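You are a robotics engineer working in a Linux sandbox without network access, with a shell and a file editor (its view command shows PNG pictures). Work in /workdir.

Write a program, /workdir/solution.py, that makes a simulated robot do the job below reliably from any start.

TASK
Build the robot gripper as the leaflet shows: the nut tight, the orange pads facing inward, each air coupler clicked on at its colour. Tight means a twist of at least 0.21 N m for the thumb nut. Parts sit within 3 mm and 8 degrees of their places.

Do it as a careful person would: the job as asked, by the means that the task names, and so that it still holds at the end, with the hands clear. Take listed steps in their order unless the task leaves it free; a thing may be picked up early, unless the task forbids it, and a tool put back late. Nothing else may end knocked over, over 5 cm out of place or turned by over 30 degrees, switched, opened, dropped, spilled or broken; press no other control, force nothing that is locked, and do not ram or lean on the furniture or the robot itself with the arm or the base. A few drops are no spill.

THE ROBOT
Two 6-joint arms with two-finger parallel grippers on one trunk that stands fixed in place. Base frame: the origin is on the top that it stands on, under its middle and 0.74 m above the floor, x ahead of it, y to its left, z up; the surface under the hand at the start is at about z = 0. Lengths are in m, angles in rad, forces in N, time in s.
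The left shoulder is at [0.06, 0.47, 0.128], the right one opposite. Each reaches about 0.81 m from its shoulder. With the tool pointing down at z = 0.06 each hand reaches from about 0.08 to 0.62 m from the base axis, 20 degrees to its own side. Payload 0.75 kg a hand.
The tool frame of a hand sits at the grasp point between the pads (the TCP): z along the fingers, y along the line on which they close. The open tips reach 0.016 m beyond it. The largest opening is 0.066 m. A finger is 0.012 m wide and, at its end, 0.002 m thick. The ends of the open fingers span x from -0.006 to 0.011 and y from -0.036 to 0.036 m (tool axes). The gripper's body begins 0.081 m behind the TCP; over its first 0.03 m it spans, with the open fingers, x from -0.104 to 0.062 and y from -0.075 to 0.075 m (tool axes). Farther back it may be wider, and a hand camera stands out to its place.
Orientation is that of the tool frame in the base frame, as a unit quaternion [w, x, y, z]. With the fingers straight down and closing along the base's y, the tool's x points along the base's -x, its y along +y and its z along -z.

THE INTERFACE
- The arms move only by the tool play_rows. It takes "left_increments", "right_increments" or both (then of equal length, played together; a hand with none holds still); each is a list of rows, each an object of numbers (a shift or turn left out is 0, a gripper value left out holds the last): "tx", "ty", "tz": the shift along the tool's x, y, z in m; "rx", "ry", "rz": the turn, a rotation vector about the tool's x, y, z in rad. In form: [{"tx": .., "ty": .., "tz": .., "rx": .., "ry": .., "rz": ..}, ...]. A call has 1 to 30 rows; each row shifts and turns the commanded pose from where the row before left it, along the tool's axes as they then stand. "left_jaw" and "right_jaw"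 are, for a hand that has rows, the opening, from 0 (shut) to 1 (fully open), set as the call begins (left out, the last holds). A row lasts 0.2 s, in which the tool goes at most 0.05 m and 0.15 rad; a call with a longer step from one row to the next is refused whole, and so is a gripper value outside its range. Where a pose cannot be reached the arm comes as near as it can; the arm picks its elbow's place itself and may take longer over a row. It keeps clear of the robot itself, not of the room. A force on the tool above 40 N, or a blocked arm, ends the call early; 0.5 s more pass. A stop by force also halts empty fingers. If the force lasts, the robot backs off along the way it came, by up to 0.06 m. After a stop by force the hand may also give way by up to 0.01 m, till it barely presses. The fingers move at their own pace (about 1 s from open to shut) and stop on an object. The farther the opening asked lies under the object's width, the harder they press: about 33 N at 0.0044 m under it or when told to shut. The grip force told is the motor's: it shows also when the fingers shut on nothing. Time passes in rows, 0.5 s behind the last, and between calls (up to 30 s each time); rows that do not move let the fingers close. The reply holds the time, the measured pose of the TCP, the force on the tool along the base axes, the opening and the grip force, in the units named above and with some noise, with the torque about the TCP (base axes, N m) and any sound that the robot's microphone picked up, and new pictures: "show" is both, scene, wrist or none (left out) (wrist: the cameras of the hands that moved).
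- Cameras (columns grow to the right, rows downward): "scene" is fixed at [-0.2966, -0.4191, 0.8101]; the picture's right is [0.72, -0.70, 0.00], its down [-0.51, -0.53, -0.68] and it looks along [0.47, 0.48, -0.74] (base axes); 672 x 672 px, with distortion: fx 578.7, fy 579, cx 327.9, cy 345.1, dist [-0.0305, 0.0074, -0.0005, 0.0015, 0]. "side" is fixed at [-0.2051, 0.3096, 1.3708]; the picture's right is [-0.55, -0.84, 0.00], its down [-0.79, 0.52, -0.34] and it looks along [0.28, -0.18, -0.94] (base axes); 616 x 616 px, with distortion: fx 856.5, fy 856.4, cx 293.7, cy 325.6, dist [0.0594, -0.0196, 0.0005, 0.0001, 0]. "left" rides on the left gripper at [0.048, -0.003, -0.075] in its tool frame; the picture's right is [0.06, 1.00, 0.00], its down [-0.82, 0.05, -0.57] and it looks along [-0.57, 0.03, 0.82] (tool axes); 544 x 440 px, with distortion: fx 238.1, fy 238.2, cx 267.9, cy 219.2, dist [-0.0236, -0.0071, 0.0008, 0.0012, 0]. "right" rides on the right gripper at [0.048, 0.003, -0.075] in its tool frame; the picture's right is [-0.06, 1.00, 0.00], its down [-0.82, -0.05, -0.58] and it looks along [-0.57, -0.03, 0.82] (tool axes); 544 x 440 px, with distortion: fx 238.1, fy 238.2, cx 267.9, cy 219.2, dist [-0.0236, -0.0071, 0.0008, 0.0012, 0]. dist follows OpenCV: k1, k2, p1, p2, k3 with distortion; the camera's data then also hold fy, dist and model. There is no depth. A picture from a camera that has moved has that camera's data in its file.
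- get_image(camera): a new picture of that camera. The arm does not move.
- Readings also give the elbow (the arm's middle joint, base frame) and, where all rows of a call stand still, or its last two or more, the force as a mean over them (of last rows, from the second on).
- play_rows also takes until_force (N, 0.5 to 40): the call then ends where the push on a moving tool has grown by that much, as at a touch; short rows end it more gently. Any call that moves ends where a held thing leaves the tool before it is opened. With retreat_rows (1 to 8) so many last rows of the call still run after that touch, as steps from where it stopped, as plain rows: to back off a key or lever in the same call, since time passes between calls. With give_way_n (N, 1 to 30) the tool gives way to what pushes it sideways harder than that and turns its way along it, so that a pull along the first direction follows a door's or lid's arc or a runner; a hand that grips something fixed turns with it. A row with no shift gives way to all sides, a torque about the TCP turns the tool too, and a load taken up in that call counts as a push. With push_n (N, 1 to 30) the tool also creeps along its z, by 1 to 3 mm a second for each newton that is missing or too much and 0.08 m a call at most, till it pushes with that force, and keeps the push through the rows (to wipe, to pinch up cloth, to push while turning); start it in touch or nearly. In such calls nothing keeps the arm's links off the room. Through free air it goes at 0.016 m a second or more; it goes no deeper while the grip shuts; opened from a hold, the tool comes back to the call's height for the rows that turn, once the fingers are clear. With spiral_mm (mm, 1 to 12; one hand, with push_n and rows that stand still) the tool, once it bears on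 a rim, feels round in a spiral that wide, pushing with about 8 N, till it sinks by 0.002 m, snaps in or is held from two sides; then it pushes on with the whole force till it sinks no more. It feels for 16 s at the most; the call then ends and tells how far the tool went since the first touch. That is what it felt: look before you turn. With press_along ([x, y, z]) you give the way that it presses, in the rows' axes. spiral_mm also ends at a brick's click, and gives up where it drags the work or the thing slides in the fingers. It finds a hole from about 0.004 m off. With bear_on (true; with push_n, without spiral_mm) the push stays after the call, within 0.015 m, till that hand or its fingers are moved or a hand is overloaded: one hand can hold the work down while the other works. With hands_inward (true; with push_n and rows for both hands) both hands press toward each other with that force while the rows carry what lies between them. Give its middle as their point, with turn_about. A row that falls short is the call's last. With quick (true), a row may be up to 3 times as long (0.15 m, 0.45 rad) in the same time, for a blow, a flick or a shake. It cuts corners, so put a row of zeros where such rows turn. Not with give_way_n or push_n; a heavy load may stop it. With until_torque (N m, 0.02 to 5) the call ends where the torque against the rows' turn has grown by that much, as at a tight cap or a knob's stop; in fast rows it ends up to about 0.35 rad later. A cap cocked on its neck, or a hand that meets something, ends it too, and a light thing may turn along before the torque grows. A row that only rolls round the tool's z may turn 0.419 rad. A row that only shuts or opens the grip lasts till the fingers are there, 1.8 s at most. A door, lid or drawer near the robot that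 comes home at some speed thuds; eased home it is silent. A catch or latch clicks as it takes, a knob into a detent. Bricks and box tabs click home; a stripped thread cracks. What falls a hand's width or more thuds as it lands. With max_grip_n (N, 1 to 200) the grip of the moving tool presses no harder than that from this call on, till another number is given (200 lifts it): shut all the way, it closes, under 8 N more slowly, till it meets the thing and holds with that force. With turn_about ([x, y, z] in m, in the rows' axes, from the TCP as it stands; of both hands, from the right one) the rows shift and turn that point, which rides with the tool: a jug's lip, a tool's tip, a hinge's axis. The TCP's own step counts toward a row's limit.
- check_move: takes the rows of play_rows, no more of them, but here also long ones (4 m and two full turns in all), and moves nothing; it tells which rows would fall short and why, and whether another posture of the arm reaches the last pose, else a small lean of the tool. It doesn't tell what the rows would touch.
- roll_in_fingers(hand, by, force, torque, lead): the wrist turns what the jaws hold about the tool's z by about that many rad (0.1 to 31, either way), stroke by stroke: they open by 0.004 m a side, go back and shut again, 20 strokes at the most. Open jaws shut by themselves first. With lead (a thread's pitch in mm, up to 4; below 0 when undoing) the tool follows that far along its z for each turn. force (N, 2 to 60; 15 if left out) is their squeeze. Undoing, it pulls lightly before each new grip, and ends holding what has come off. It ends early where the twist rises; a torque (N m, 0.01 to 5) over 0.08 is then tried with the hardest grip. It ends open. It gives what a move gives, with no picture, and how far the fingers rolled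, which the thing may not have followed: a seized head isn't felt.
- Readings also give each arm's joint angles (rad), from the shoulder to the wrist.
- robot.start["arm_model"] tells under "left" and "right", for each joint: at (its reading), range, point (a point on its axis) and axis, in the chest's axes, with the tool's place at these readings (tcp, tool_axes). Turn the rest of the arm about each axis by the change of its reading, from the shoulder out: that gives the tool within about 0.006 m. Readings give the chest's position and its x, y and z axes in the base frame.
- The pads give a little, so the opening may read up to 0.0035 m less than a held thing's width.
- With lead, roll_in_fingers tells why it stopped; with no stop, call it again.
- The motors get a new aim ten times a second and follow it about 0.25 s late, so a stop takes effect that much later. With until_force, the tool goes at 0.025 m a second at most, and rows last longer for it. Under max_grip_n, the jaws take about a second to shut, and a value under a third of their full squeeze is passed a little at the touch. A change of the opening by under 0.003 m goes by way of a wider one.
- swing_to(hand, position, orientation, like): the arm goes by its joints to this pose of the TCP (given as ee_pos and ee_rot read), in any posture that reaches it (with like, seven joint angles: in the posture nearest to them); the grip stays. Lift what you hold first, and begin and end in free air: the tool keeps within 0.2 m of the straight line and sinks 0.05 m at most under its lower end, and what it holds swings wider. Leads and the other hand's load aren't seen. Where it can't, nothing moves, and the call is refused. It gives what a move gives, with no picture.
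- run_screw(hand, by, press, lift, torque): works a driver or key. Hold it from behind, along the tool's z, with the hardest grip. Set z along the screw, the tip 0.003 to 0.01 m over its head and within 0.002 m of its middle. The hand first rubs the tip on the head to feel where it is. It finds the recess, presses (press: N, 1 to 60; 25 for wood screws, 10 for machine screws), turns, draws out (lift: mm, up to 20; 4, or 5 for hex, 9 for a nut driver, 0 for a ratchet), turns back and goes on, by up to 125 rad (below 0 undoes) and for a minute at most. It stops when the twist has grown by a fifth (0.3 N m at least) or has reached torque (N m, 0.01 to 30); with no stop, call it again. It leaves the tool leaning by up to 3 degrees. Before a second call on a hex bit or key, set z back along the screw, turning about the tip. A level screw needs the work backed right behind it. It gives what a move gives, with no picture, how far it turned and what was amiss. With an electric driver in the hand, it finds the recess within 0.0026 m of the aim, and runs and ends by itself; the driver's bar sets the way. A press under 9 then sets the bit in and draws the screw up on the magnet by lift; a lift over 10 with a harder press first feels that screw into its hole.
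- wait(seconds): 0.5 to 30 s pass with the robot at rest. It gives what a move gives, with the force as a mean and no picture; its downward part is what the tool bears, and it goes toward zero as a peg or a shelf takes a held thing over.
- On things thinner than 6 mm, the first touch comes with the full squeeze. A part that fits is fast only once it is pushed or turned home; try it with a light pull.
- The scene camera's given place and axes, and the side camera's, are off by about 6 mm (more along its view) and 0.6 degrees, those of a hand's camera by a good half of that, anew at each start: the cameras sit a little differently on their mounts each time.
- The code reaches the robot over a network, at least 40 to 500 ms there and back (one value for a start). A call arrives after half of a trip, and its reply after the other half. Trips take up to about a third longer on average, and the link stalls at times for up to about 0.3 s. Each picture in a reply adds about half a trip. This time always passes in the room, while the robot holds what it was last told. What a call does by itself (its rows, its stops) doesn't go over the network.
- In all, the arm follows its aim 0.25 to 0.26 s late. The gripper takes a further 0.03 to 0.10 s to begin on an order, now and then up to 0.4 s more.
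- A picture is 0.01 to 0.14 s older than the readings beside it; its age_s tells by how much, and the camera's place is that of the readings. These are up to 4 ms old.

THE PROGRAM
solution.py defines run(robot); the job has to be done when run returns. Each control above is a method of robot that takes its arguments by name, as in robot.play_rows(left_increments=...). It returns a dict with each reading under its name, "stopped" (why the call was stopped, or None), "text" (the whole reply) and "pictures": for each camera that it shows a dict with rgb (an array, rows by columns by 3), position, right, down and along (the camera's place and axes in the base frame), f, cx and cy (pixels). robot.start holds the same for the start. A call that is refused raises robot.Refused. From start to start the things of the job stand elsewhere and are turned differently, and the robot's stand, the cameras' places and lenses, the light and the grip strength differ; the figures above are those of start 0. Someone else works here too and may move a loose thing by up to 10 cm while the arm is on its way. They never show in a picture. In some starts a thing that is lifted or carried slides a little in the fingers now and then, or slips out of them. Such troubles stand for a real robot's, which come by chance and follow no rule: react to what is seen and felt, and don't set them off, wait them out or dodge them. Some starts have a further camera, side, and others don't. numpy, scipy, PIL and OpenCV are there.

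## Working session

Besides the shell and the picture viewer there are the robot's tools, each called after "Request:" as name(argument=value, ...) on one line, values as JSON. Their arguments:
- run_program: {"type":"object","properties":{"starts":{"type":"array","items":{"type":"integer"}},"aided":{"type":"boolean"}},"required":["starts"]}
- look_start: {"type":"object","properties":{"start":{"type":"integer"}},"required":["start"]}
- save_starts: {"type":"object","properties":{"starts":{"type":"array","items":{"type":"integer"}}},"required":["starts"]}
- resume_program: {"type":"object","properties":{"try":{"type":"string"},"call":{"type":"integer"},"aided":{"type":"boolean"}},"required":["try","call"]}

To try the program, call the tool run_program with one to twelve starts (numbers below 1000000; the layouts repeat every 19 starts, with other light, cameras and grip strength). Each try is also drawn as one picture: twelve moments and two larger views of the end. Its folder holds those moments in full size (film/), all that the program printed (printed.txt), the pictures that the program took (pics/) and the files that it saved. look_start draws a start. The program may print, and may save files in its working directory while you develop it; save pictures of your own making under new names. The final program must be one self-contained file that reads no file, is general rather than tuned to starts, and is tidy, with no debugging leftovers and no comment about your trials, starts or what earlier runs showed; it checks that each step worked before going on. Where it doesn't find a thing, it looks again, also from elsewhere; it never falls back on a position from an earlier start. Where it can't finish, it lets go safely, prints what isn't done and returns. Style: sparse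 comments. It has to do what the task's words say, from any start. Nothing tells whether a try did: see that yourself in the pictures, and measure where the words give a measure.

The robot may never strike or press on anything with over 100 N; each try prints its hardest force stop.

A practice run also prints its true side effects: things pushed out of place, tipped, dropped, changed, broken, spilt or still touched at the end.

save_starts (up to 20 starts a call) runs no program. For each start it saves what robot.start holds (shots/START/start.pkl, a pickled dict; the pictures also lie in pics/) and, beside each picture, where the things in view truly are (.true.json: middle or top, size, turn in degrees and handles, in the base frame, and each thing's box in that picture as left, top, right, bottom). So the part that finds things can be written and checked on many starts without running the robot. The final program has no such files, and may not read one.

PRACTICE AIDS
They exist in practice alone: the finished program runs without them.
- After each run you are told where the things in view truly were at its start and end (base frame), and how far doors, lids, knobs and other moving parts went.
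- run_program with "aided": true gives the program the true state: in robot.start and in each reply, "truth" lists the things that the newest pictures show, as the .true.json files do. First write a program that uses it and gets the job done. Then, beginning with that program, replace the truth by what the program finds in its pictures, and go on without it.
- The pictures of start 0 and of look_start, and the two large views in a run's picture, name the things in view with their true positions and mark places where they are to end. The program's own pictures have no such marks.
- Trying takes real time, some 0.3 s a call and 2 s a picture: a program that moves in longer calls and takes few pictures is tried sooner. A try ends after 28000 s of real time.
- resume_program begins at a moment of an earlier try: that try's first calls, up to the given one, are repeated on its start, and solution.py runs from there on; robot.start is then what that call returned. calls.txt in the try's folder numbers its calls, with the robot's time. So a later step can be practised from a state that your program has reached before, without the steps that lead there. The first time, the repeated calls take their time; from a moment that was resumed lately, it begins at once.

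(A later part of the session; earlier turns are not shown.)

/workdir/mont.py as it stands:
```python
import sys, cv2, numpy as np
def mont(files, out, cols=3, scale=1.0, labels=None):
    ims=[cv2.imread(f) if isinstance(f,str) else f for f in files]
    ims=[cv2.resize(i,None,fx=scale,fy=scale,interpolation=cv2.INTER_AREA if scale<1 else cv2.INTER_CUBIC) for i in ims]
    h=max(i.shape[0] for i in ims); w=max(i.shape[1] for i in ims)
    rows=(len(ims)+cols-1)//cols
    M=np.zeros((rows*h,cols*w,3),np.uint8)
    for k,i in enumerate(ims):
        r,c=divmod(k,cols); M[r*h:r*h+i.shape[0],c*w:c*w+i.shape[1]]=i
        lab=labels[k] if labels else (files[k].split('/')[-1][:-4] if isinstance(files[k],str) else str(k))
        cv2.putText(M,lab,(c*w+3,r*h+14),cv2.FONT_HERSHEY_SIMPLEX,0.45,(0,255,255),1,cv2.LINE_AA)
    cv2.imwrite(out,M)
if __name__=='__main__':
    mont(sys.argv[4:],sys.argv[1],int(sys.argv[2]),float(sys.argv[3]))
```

View /workdir/v/a.png

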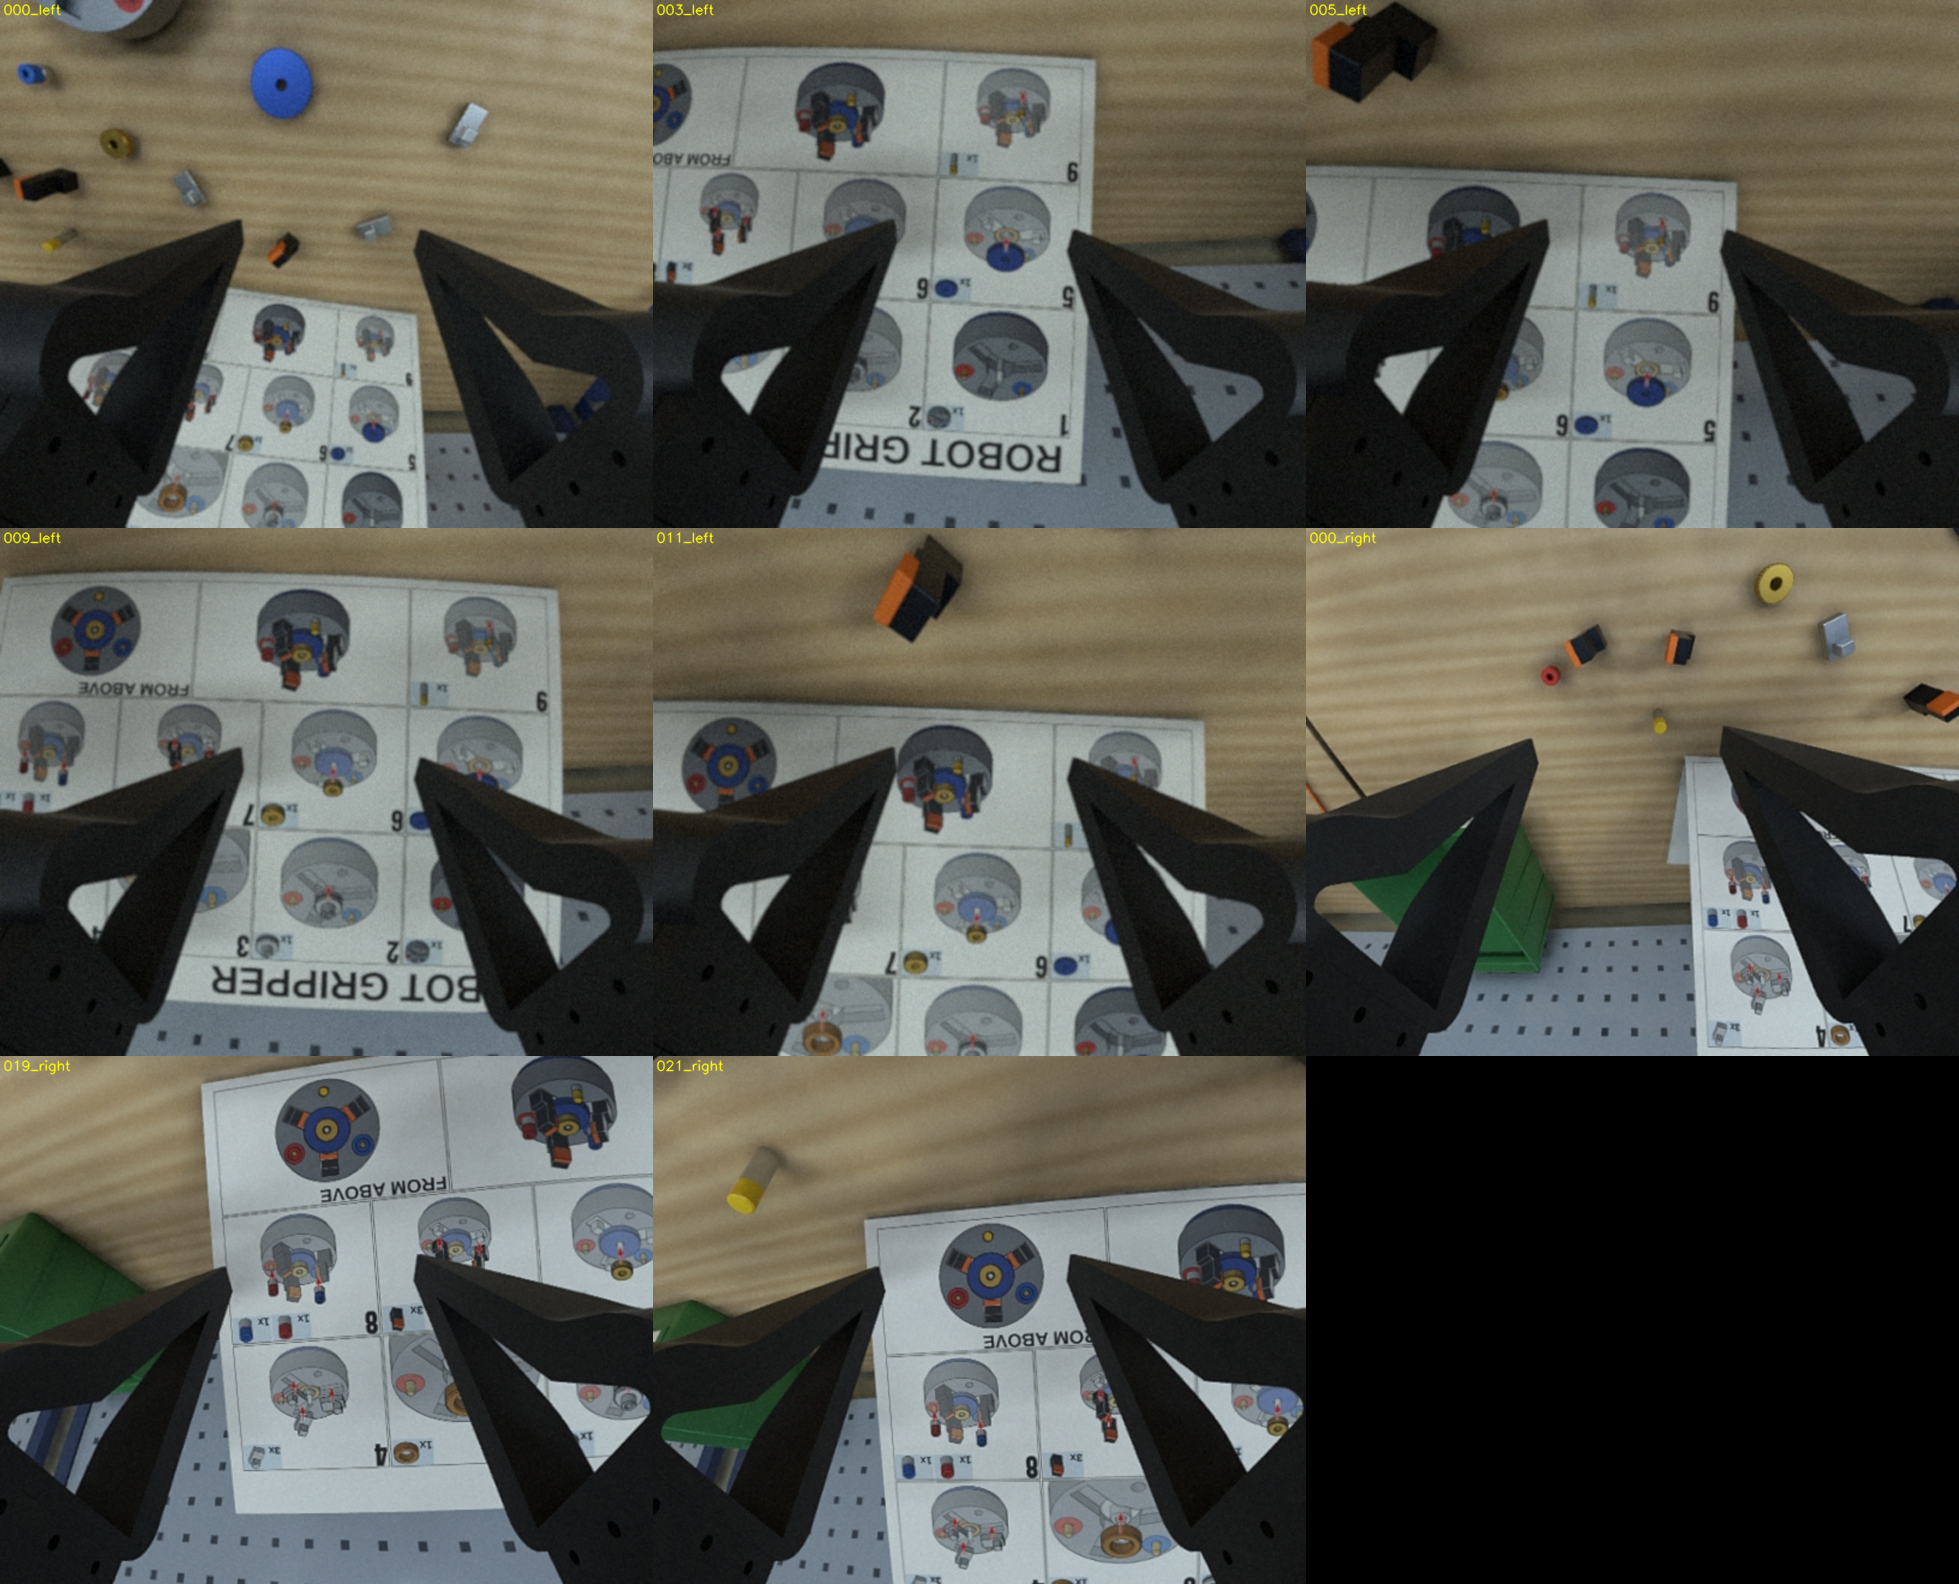

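View /workdir/runs/002_start3/film.png

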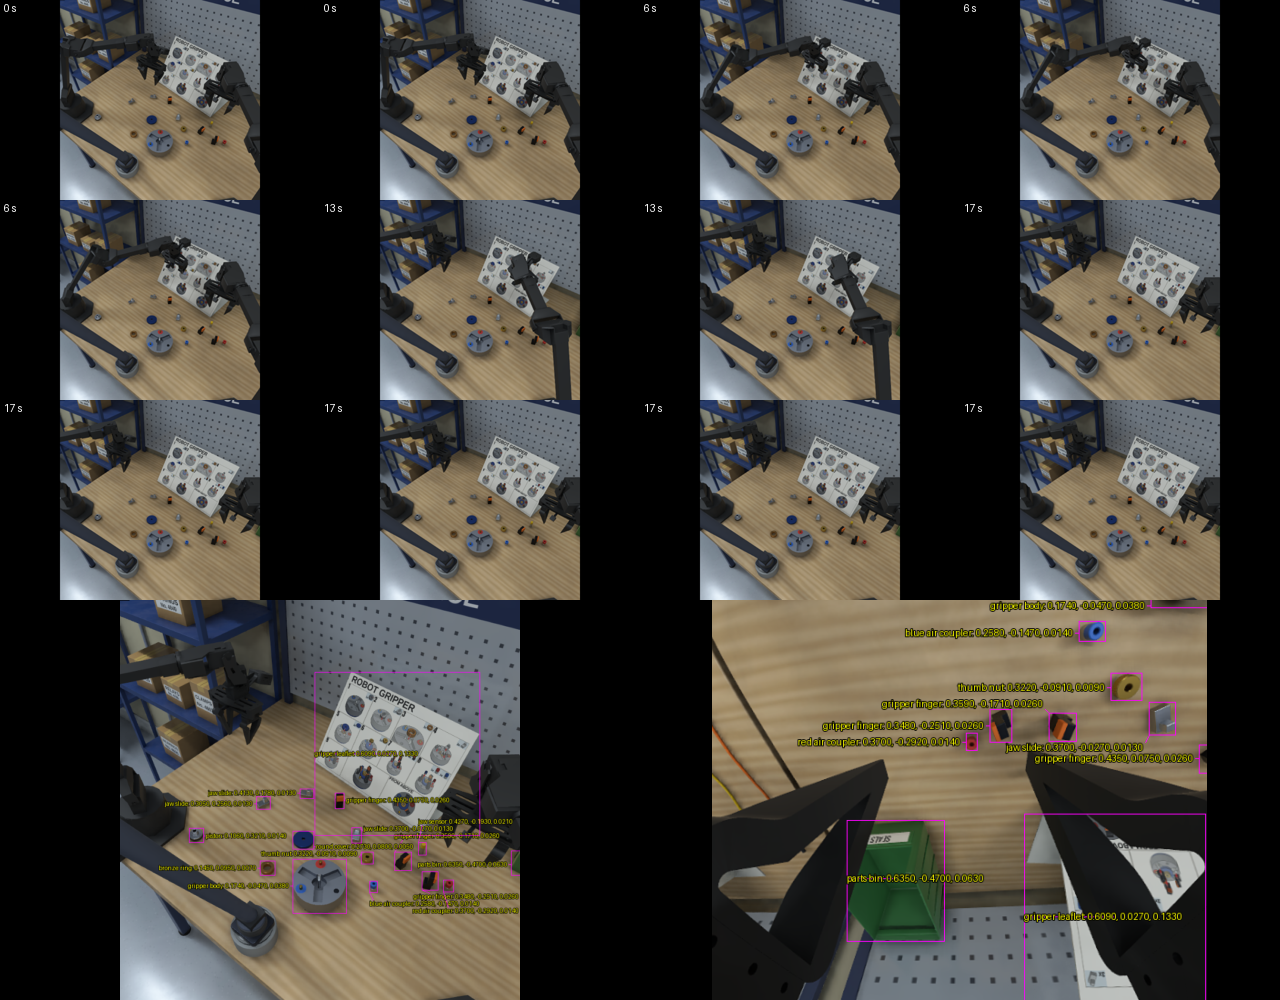

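```bash
cd /workdir; cat > cam.py <<'E'
import numpy as np, json, cv2
def load(path):
    d=json.load(open(path[:-4]+'.json')); d['rgb']=cv2.imread(path)[...,::-1].copy()
    for k in ('position','right','down','along','dist'): d[k]=np.array(d[k],float)
    return d
def Kof(d): return np.array([[d['f'],0,d['cx']],[0,d['fy'],d['cy']],[0,0,1]])
def Rof(d): return np.stack([d['right'],d['down'],d['along']],1)
def proj(d,P):
    Q=(np.asarray(P,float)-d['position'])@Rof(d)
    return cv2.projectPoints(Q.reshape(-1,3),np.zeros(3),np.zeros(3),Kof(d),d['dist'])[0].reshape(-1,2)
def rays(d,uv):
    n=cv2.undistortPoints(np.asarray(uv,float).reshape(-1,1,2),Kof(d),d['dist']).reshape(-1,2)
    r=np.c_[n,np.ones(len(n))]@Rof(d).T
    return r/np.linalg.norm(r,axis=1,keepdims=True)
def tri(ds,uvs):
    A=0;b=0
    for d,uv in zip(ds,uvs):
        r=rays(d,uv)[0]; M=np.eye(3)-np.outer(r,r); A=A+M; b=b+M@d['position']
    return np.linalg.solve(A,b)
E
python3 -c "
from mont import *
mont(['runs/002_start3/pics/023_side.png','runs/002_start3/pics/024_scene.png'],'v/a.png',2,1.5)"
```

```text
(no output)
```

View /workdir/v/a.png

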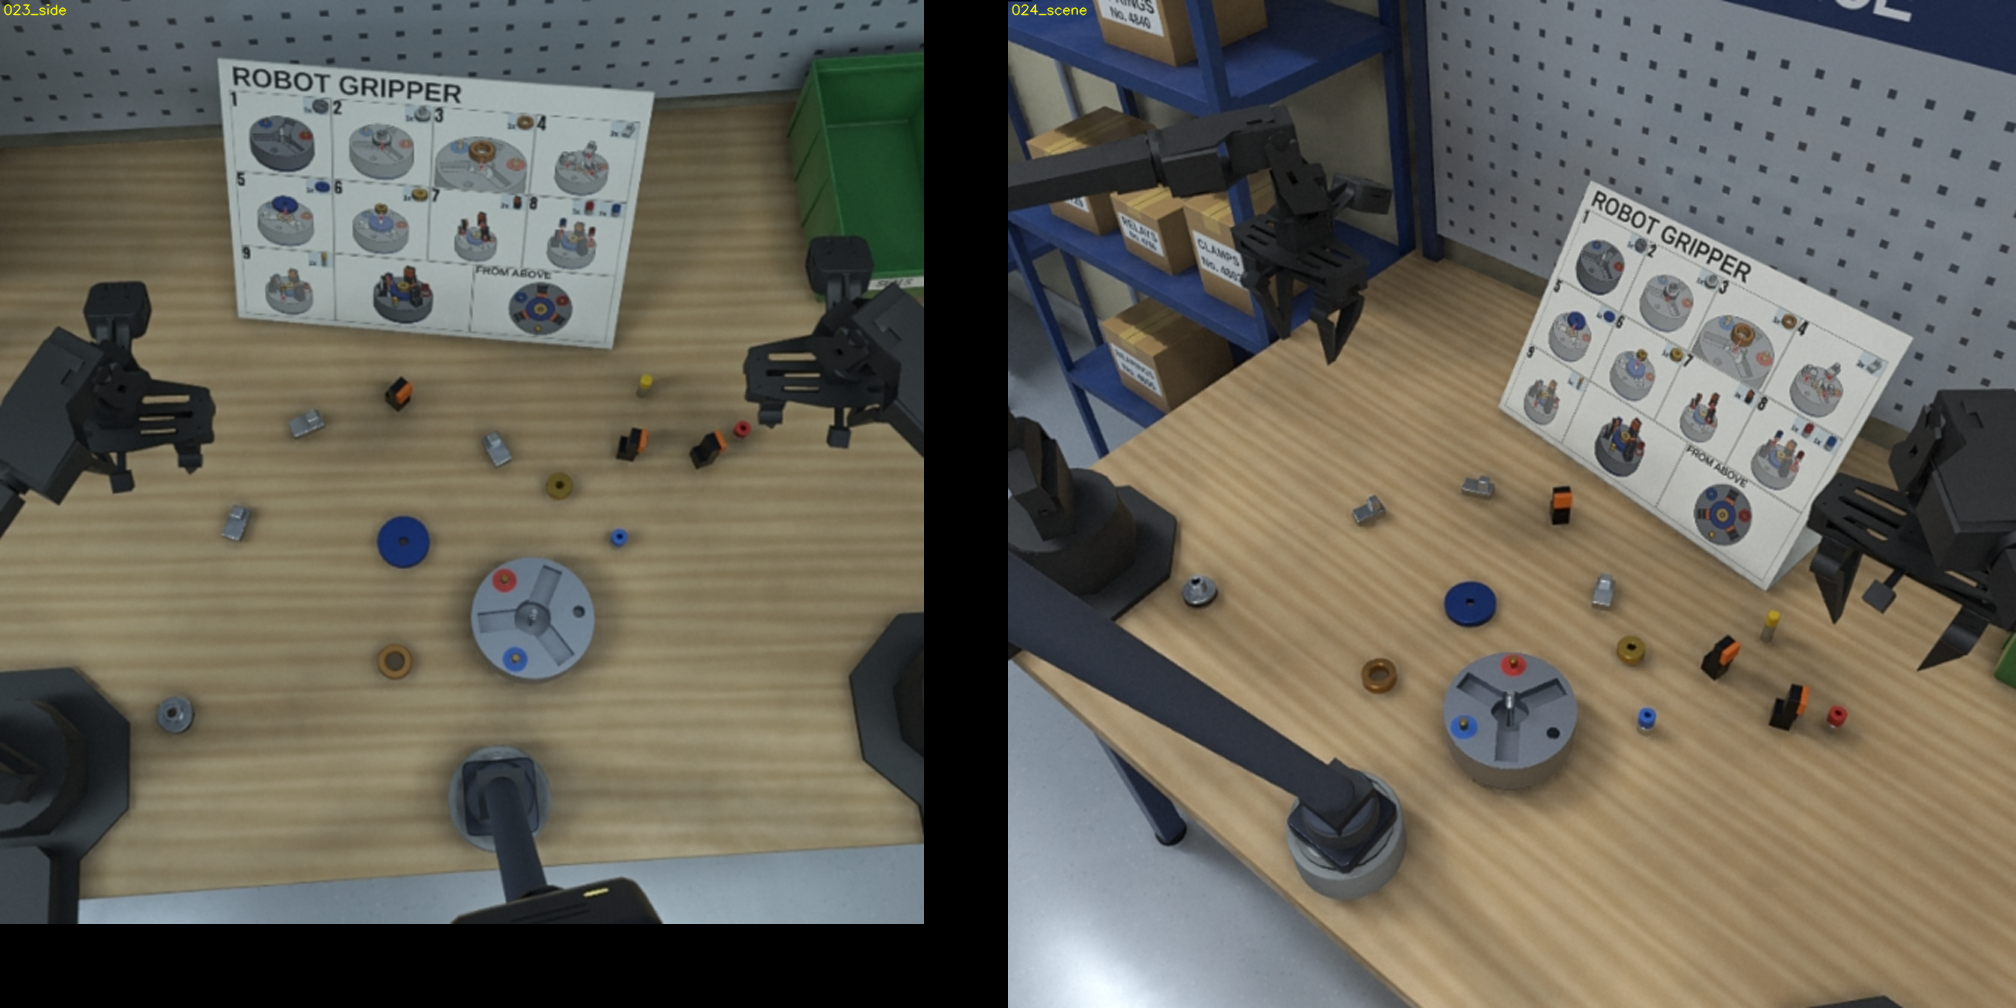

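```bash
cd /workdir; python3 - <<'E'
from cam import *
a=load('runs/002_start3/pics/023_side.png'); b=load('runs/002_start3/pics/024_scene.png')
A=np.array([[219,58],[655,92],[612,348],[238,317]])/1.5
B=(np.array([[1591,181],[1913,338],[1767,589],[1499,407]])-[1008,0])/1.5
from scipy.spatial.transform import Rotation as Rot
Rz=Rot.from_rotvec([0,0,np.radians(-9)]).as_matrix()
for p,q in zip(A,B):
    P=tri([a,b],[p,q]); print(P.round(3),((P-[0.609,0.027,0])@Rz).round(3))
E
cat > solution.py <<'E'
import numpy as np, pickle, cv2
from scipy.spatial.transform import Rotation as Rot
def q2R(q): return Rot.from_quat([q[1],q[2],q[3],q[0]]).as_matrix()
def R2q(R):
    q=Rot.from_matrix(R).as_quat(); return [float(q[3]),float(q[0]),float(q[1]),float(q[2])]
DOWN=np.diag([-1.,1,-1])
def run(robot):
    s=robot.start
    L=[t for t in s['truth'] if t['name']=='gripper leaflet'][0]
    c=np.array(L['centre'])*[1,1,0]; yaw=np.radians(L['yaw']+90)
    Rz=Rot.from_rotvec([0,0,yaw]).as_matrix()
    bot=np.array([-0.095,0,0.003]); top=np.array([0.095,0,0.265]); up=(top-bot)/np.linalg.norm(top-bot)
    n=np.array([-up[2],0,up[0]])
    for hand in ('left','right'):
        robot.swing_to(hand=hand,position=[0.25,0.35 if hand=='left' else -0.35,0.25],orientation=R2q(DOWN))
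    for hand,ys in (('left',[0.15,0.05]),('right',[-0.05,-0.15])):
        for y in ys:
            for u in (0.265,0.175,0.085):
                R=Rz@Rot.from_rotvec([0,-0.75,0]).as_matrix()@DOWN
                p=c+Rz@(bot+up*u+n*0.035+[0,y,0.012])
                try:
                    r=robot.swing_to(hand=hand,position=[float(v) for v in p],orientation=R2q(R))
                except robot.Refused as e:
                    print('refused',e); continue
                print(hand,p.round(4),r[hand+'_ee_pos'],np.degrees(Rot.from_matrix(R.T@q2R(r[hand+'_ee_rot'])).as_rotvec()).round(2))
                r=robot.get_image(camera=hand)
        r=robot.swing_to(hand=hand,position=[0.25,0.35 if hand=='left' else -0.35,0.25],orientation=R2q(DOWN))
E
```

```text
[0.689 0.226 0.259] [0.048 0.209 0.259]
[ 0.626 -0.189  0.261] [ 0.05  -0.21   0.261]
[ 0.471 -0.167  0.011] [-0.106 -0.213  0.011]
[0.538 0.248 0.002] [-0.105  0.207  0.002]
```

```bash
cd /workdir; sed -i 's/bot=np.array(\[-0.095,0,0.003\]); top=np.array(\[0.095,0,0.265\])/bot=np.array([-0.1,0,0.003]); top=np.array([0.052,0,0.262])/; s/(0.265,0.175,0.085)/(0.26,0.175,0.095)/' solution.py
```

```text
(no output)
```

Request:
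run_program(starts=[7], aided=true)

```text
start 7: the program ran to its end; ended at 26 s after 28 calls; force stops 0; side effects: none; picture: runs/003_start7/film.png
truly, at the start (base frame, m): gripper body middle [0.246, -0.042, 0.038], turned -106.0 degrees; piston middle [0.172, 0.083, 0.014], turned 32.0 degrees; bronze ring middle [0.282, 0.198, 0.007], turned -87.0 degrees; jaw slide middle [0.079, -0.055, 0.013], turned -171.0 degrees; gripper finger middle [0.251, -0.329, 0.026], turned -165.0 degrees; jaw slide middle [0.101, 0.351, 0.013], turned 6.0 degrees; gripper finger middle [0.253, -0.175, 0.026], turned -126.0 degrees; jaw slide middle [0.046, 0.187, 0.013], turned -135.0 degrees; gripper finger middle [0.341, -0.322, 0.026], turned -99.0 degrees; round cover middle [0.329, 0.39, 0.005], turned 51.0 degrees; jaw sensor middle [0.144, -0.107, 0.021], turned -82.0 degrees; thumb nut middle [0.255, 0.105, 0.009], turned 81.0 degrees; blue air coupler middle [0.198, -0.174, 0.014], turned 137.0 degrees; red air coupler middle [0.364, -0.243, 0.014], turned 129.0 degrees; gripper leaflet middle [0.456, 0.019, 0.133], turned -88.0 degrees; parts bin middle [0.535, -0.47, 0.063], turned -90.0 degrees
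truly, at the end (base frame, m): gripper body middle [0.246, -0.042, 0.038], turned -106.0 degrees; piston middle [0.172, 0.083, 0.014], turned 32.0 degrees; bronze ring middle [0.282, 0.198, 0.007], turned -87.0 degrees; jaw slide middle [0.079, -0.055, 0.013], turned -171.0 degrees; gripper finger middle [0.251, -0.329, 0.026], turned -165.0 degrees; jaw slide middle [0.101, 0.351, 0.013], turned 6.0 degrees; gripper finger middle [0.253, -0.175, 0.026], turned -126.0 degrees; jaw slide middle [0.046, 0.187, 0.013], turned -135.0 degrees; gripper finger middle [0.341, -0.322, 0.026], turned -99.0 degrees; round cover middle [0.329, 0.39, 0.005], turned 51.0 degrees; jaw sensor middle [0.144, -0.107, 0.021], turned -82.0 degrees; thumb nut middle [0.255, 0.105, 0.009], turned 81.0 degrees; blue air coupler middle [0.198, -0.174, 0.014], turned 137.0 degrees; red air coupler middle [0.364, -0.243, 0.014], turned 129.0 degrees; parts bin middle [0.535, -0.47, 0.063], turned -90.0 degrees; gripper leaflet middle [0.456, 0.019, 0.133], turned -88.0 degrees
left [0.4522 0.169  0.257 ] [0.4501, 0.1727, 0.245] [-0.95  1.58  0.66]
left [0.4092 0.1675 0.1836] [0.41, 0.1684, 0.1705] [-1.42  1.22  0.72]
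left [0.3687 0.166  0.1146] [0.3689, 0.1679, 0.1124] [-0.4   0.62 -0.18]
left [0.4557 0.069  0.257 ] [0.4521, 0.068, 0.2443] [-0.77  0.86  1.08]
left [0.4127 0.0675 0.1836] [0.4139, 0.0672, 0.1646] [-1.7   1.46  0.95]
left [0.3722 0.0661 0.1146] [0.3724, 0.0674, 0.1061] [-1.07  0.86  0.33]
right [ 0.4592 -0.0309  0.257 ] [0.4587, -0.0329, 0.2431] [ 1.06  1.78 -1.11]
right [ 0.4162 -0.0324  0.1836] [0.4177, -0.0327, 0.1633] [ 1.36  1.42 -0.99]
right [ 0.3757 -0.0338  0.1146] [0.3755, -0.0355, 0.0979] [ 1.3   1.27 -0.84]
right [ 0.4626 -0.1309  0.257 ] [0.4631, -0.1307, 0.2338] [ 1.78  1.9  -1.15]
right [ 0.4197 -0.1324  0.1836] [0.4217, -0.133, 0.1692] [ 1.38  1.27 -0.63]
right [ 0.3792 -0.1338  0.1146] [0.3795, -0.1355, 0.1106] [0.66 0.53 0.02]
```

```bash
cd /workdir; python3 - <<'E'
from mont import *
import glob
fs=sorted(glob.glob('runs/003_start7/pics/0*_left.png'))[1:]+sorted(glob.glob('runs/003_start7/pics/0*_right.png'))[1:]
ims=[cv2.imread(f)[::-1,::-1][90:440,130:420] for f in fs]
ims=[np.clip((i/255.)**0.8*290,0,255).astype(np.uint8) for i in ims]
mont(ims[:6],'v/a.png',3,2.2); mont(ims[6:],'v/b.png',3,2.2)
E
```

```text
(no output)
```

View /workdir/v/a.png

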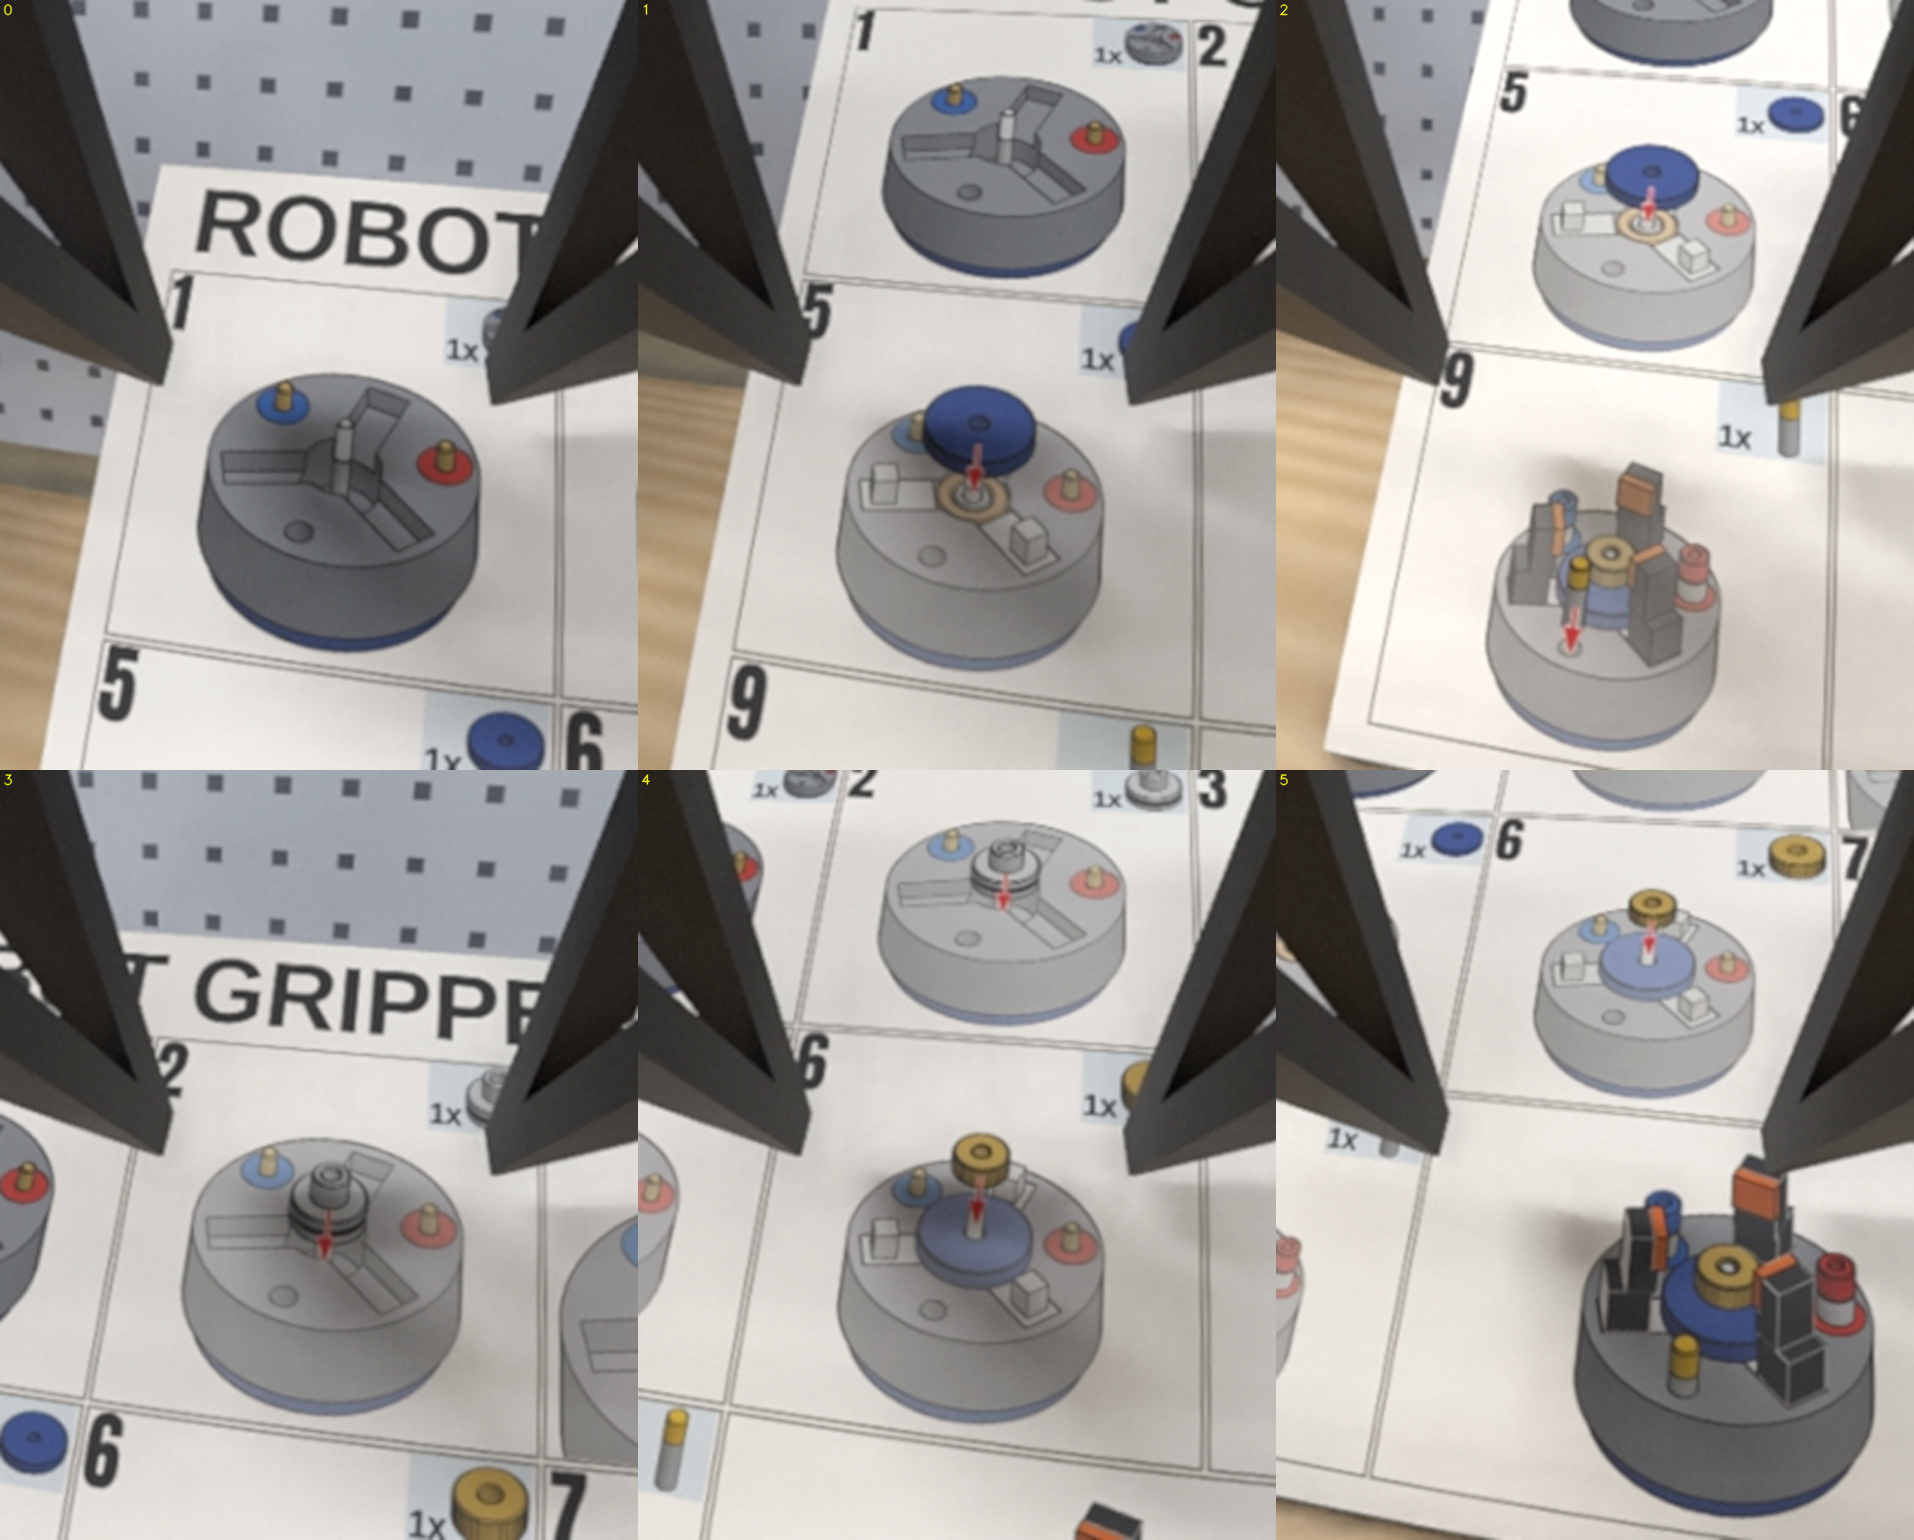

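View /workdir/v/b.png

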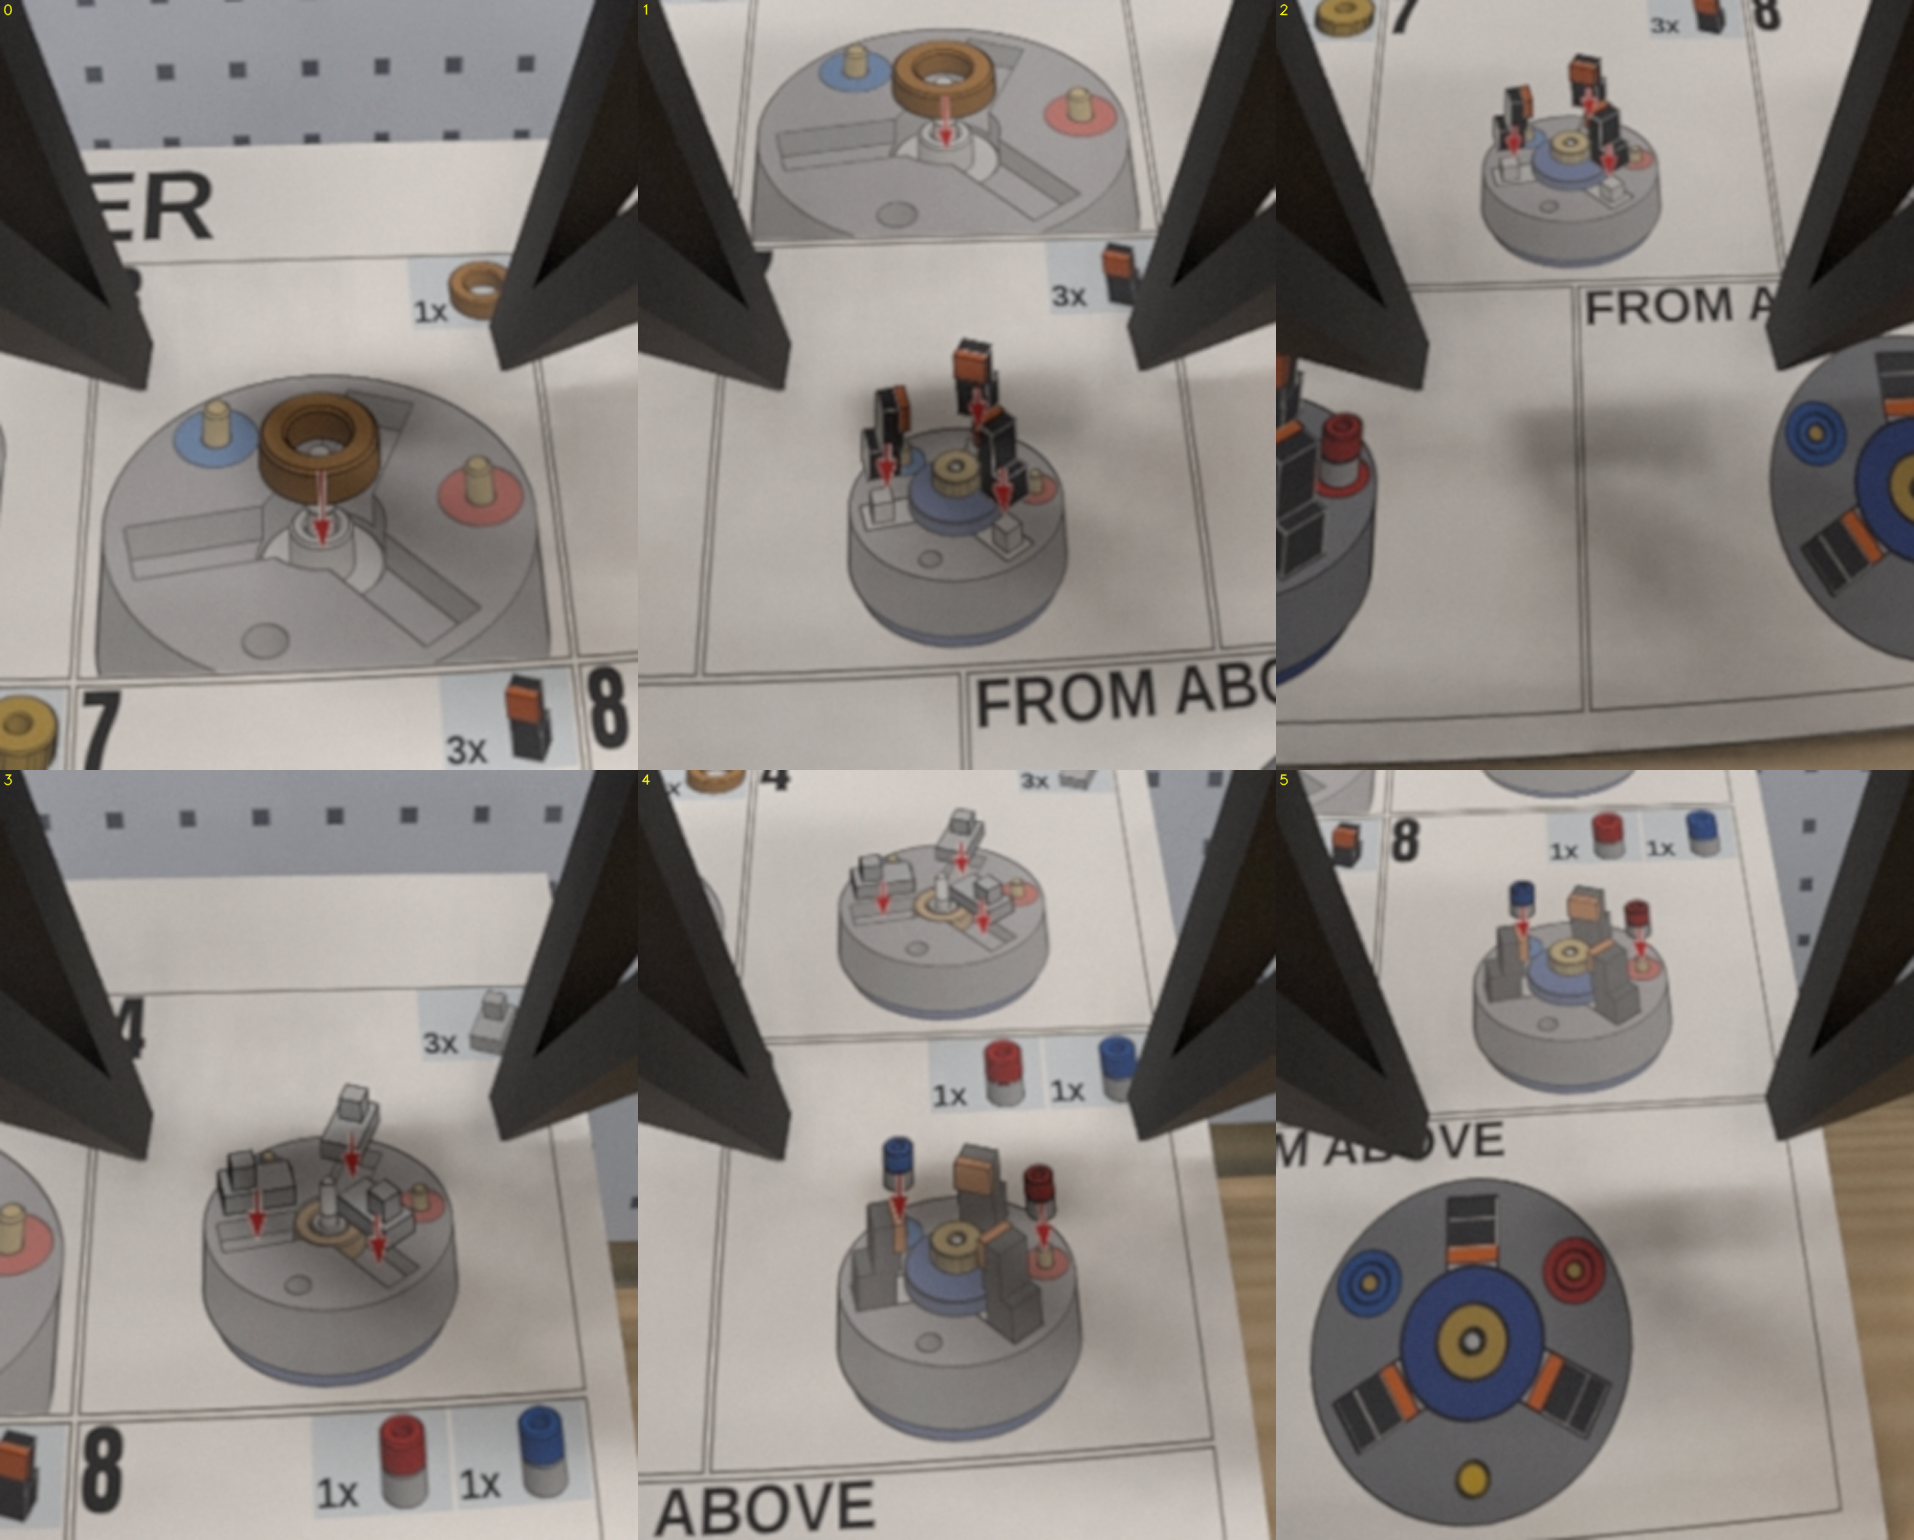

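```bash
cd /workdir; cat > solution.py <<'E'
import numpy as np, pickle, cv2
from scipy.spatial.transform import Rotation as Rot
def q2R(q): return Rot.from_quat([q[1],q[2],q[3],q[0]]).as_matrix()
def R2q(R):
    q=Rot.from_matrix(R).as_quat(); return [float(q[3]),float(q[0]),float(q[1]),float(q[2])]
DOWN=np.diag([-1.,1,-1])
def run(robot):
    h='left'
    p0=np.array([0.25,0.05,0.15])
    def show(tag,r):
        print(f"{tag:14s} t={r['time_s']:.1f}",((np.array(r[h+'_ee_pos'])-p0)*1000).round(1),np.degrees(Rot.from_matrix(q2R(r[h+'_ee_rot'])@DOWN.T).as_rotvec()).round(2),r[h+'_contact_force'],r[h+'_joint angles'],r['stopped'])
    robot.swing_to(hand='right',position=[0.25,-0.35,0.25],orientation=R2q(DOWN))
    r=robot.swing_to(hand=h,position=list(map(float,p0)),orientation=R2q(DOWN)); show('swing',r)
    print(r['text'])
    show('wait',robot.wait(seconds=2))
    for i in range(3):
        r=robot.play_rows(left_increments=[{}]); show('zero',r)
    print(r['text'])
    for ax in ('tz','tx','ty'):
        for d in [-0.002]*8+[0.002]*12+[-0.002]*4:
            r=robot.play_rows(left_increments=[{ax:d}]); show(f'{ax} {d}',r)
    for ax in ('rz','rx','ry'):
        for d in [-0.01]*4+[0.01]*6+[-0.01]*2:
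            r=robot.play_rows(left_increments=[{ax:d}]); show(f'{ax} {d}',r)
    r=robot.get_image(camera=h); print(r['text']); print(r['truth'])
    r=robot.check_move(left_increments=[{'tx':-0.5}]); print(r)
E
```

```text
(no output)
```

Request:
run_program(starts=[7], aided=true)

```text
start 7: the program ran to its end; ended at 100 s after 116 calls; force stops 0; side effects: none; picture: runs/004_start7/film.png
truly, at the start (base frame, m): gripper body middle [0.246, -0.042, 0.038], turned -106.0 degrees; piston middle [0.172, 0.083, 0.014], turned 32.0 degrees; bronze ring middle [0.282, 0.198, 0.007], turned -87.0 degrees; jaw slide middle [0.079, -0.055, 0.013], turned -171.0 degrees; gripper finger middle [0.251, -0.329, 0.026], turned -165.0 degrees; jaw slide middle [0.101, 0.351, 0.013], turned 6.0 degrees; gripper finger middle [0.253, -0.175, 0.026], turned -126.0 degrees; jaw slide middle [0.046, 0.187, 0.013], turned -135.0 degrees; gripper finger middle [0.341, -0.322, 0.026], turned -99.0 degrees; round cover middle [0.329, 0.39, 0.005], turned 51.0 degrees; jaw sensor middle [0.144, -0.107, 0.021], turned -82.0 degrees; thumb nut middle [0.255, 0.105, 0.009], turned 81.0 degrees; blue air coupler middle [0.198, -0.174, 0.014], turned 137.0 degrees; red air coupler middle [0.364, -0.243, 0.014], turned 129.0 degrees; gripper leaflet middle [0.456, 0.019, 0.133], turned -88.0 degrees; parts bin middle [0.535, -0.47, 0.063], turned -90.0 degrees
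truly, at the end (base frame, m): gripper body middle [0.246, -0.042, 0.038], turned -106.0 degrees; piston middle [0.172, 0.083, 0.014], turned 32.0 degrees; bronze ring middle [0.282, 0.198, 0.007], turned -87.0 degrees; jaw slide middle [0.079, -0.055, 0.013], turned -171.0 degrees; gripper finger middle [0.251, -0.329, 0.026], turned -165.0 degrees; jaw slide middle [0.101, 0.351, 0.013], turned 6.0 degrees; gripper finger middle [0.253, -0.175, 0.026], turned -126.0 degrees; jaw slide middle [0.046, 0.187, 0.013], turned -135.0 degrees; gripper finger middle [0.341, -0.322, 0.026], turned -99.0 degrees; round cover middle [0.329, 0.39, 0.005], turned 51.0 degrees; jaw sensor middle [0.144, -0.107, 0.021], turned -82.0 degrees; thumb nut middle [0.255, 0.105, 0.009], turned 81.0 degrees; blue air coupler middle [0.198, -0.174, 0.014], turned 137.0 degrees; red air coupler middle [0.364, -0.243, 0.014], turned 129.0 degrees; gripper leaflet middle [0.456, 0.019, 0.133], turned -88.0 degrees; parts bin middle [0.535, -0.47, 0.063], turned -90.0 degrees
from here)', 'left hand would fall short': 'row 1 (row 1: the arm is stretched; short by 0.312 m and 0.0 rad; no clear posture reaches the last pose from here)', 'truth': [{'name': 'gripper body', 'centre': [0.246, -0.042, 0.038], 'size': [0.124, 0.124, 0.076], 'yaw': -106.0, 'tilt': 0, 'foot_top_z': [0.0, 0.076]}, {'name': 'piston', 'centre': [0.172, 0.083, 0.014], 'size': [0.036, 0.036, 0.027], 'yaw': 32.0, 'tilt': 0, 'foot_top_z': [0.0, 0.027]}, {'name': 'bronze ring', 'centre': [0.282, 0.198, 0.007], 'size': [0.036, 0.036, 0.013], 'yaw': -87.0, 'tilt': 0, 'foot_top_z': [0.0, 0.013]}, {'name': 'jaw slide', 'centre': [0.079, -0.055, 0.013], 'size': [0.036, 0.02, 0.026], 'yaw': -171.0, 'tilt': 0, 'foot_top_z': [0.0, 0.026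]}, {'name': 'gripper finger', 'centre': [0.251, -0.329, 0.026], 'size': [0.025, 0.02, 0.052], 'yaw': -165.0, 'tilt': 0, 'foot_top_z': [0.0, 0.053]}, {'name': 'jaw slide', 'centre': [0.101, 0.351, 0.013], 'size': [0.036, 0.02, 0.026], 'yaw': 6.0, 'tilt': 0, 'foot_top_z': [0.0, 0.026]}, {'name': 'gripper finger', 'centre': [0.253, -0.175, 0.026], 'size': [0.025, 0.02, 0.052], 'yaw': -126.0, 'tilt': 0, 'foot_top_z': [0.0, 0.053]}, {'name': 'jaw slide', 'centre': [0.046, 0.187, 0.013], 'size': [0.036, 0.02, 0.026], 'yaw': -135.0, 'tilt': 0, 'foot_top_z': [0.0, 0.026]}, {'name': 'gripper finger', 'centre': [0.341, -0.322, 0.026], 'size': [0.025, 0.02, 0.052], 'yaw': -99.0, 'tilt': 0, 'foot_top_z': [0.0, 0.053]}, {'name': 'round cover', 'centre': [0.329, 0.39, 0.005], 'size': [0.056, 0.056, 0.01], 'yaw': 51.0, 'tilt': 0, 'foot_top_z': [0.0, 0.01]}, {'name': 'jaw sensor', 'centre': [0.144, -0.107, 0.021], 'size': [0.012, 0.012, 0.042], 'yaw': -82.0, 'tilt': 0, 'foot_top_z': [0.0, 0.042]}, {'name': 'thumb nut', 'centre': [0.255, 0.105, 0.009], 'size': [0.028, 0.028, 0.017], 'yaw': 81.0, 'tilt': 0, 'foot_top_z': [0.0, 0.017]}, {'name': 'blue air coupler', 'centre': [0.198, -0.174, 0.014], 'size': [0.016, 0.016, 0.027], 'yaw': 137.0, 'tilt': 0, 'foot_top_z': [0.0, 0.027]}, {'name': 'red air coupler', 'centre': [0.364, -0.243, 0.014], 'size': [0.016, 0.016, 0.027], 'yaw': 129.0, 'tilt': 0, 'foot_top_z': [0.0, 0.027]}, {'name': 'gripper leaflet', 'centre': [0.456, 0.019, 0.133], 'size': [0.42, 0.193, 0.265], 'yaw': -88.0, 'tilt': 0, 'foot_top_z': [0.0, 0.265]}, {'name': 'parts bin', 'centre': [0.535, -0.47, 0.063], 'size': [0.15, 0.235, 0.125], 'yaw': -90.0, 'tilt': 0, 'foot_top_z': [0.0, 0.125], 'handles': [[0.42, -0.47, 0.065]]}], 'pictures': {}}
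```

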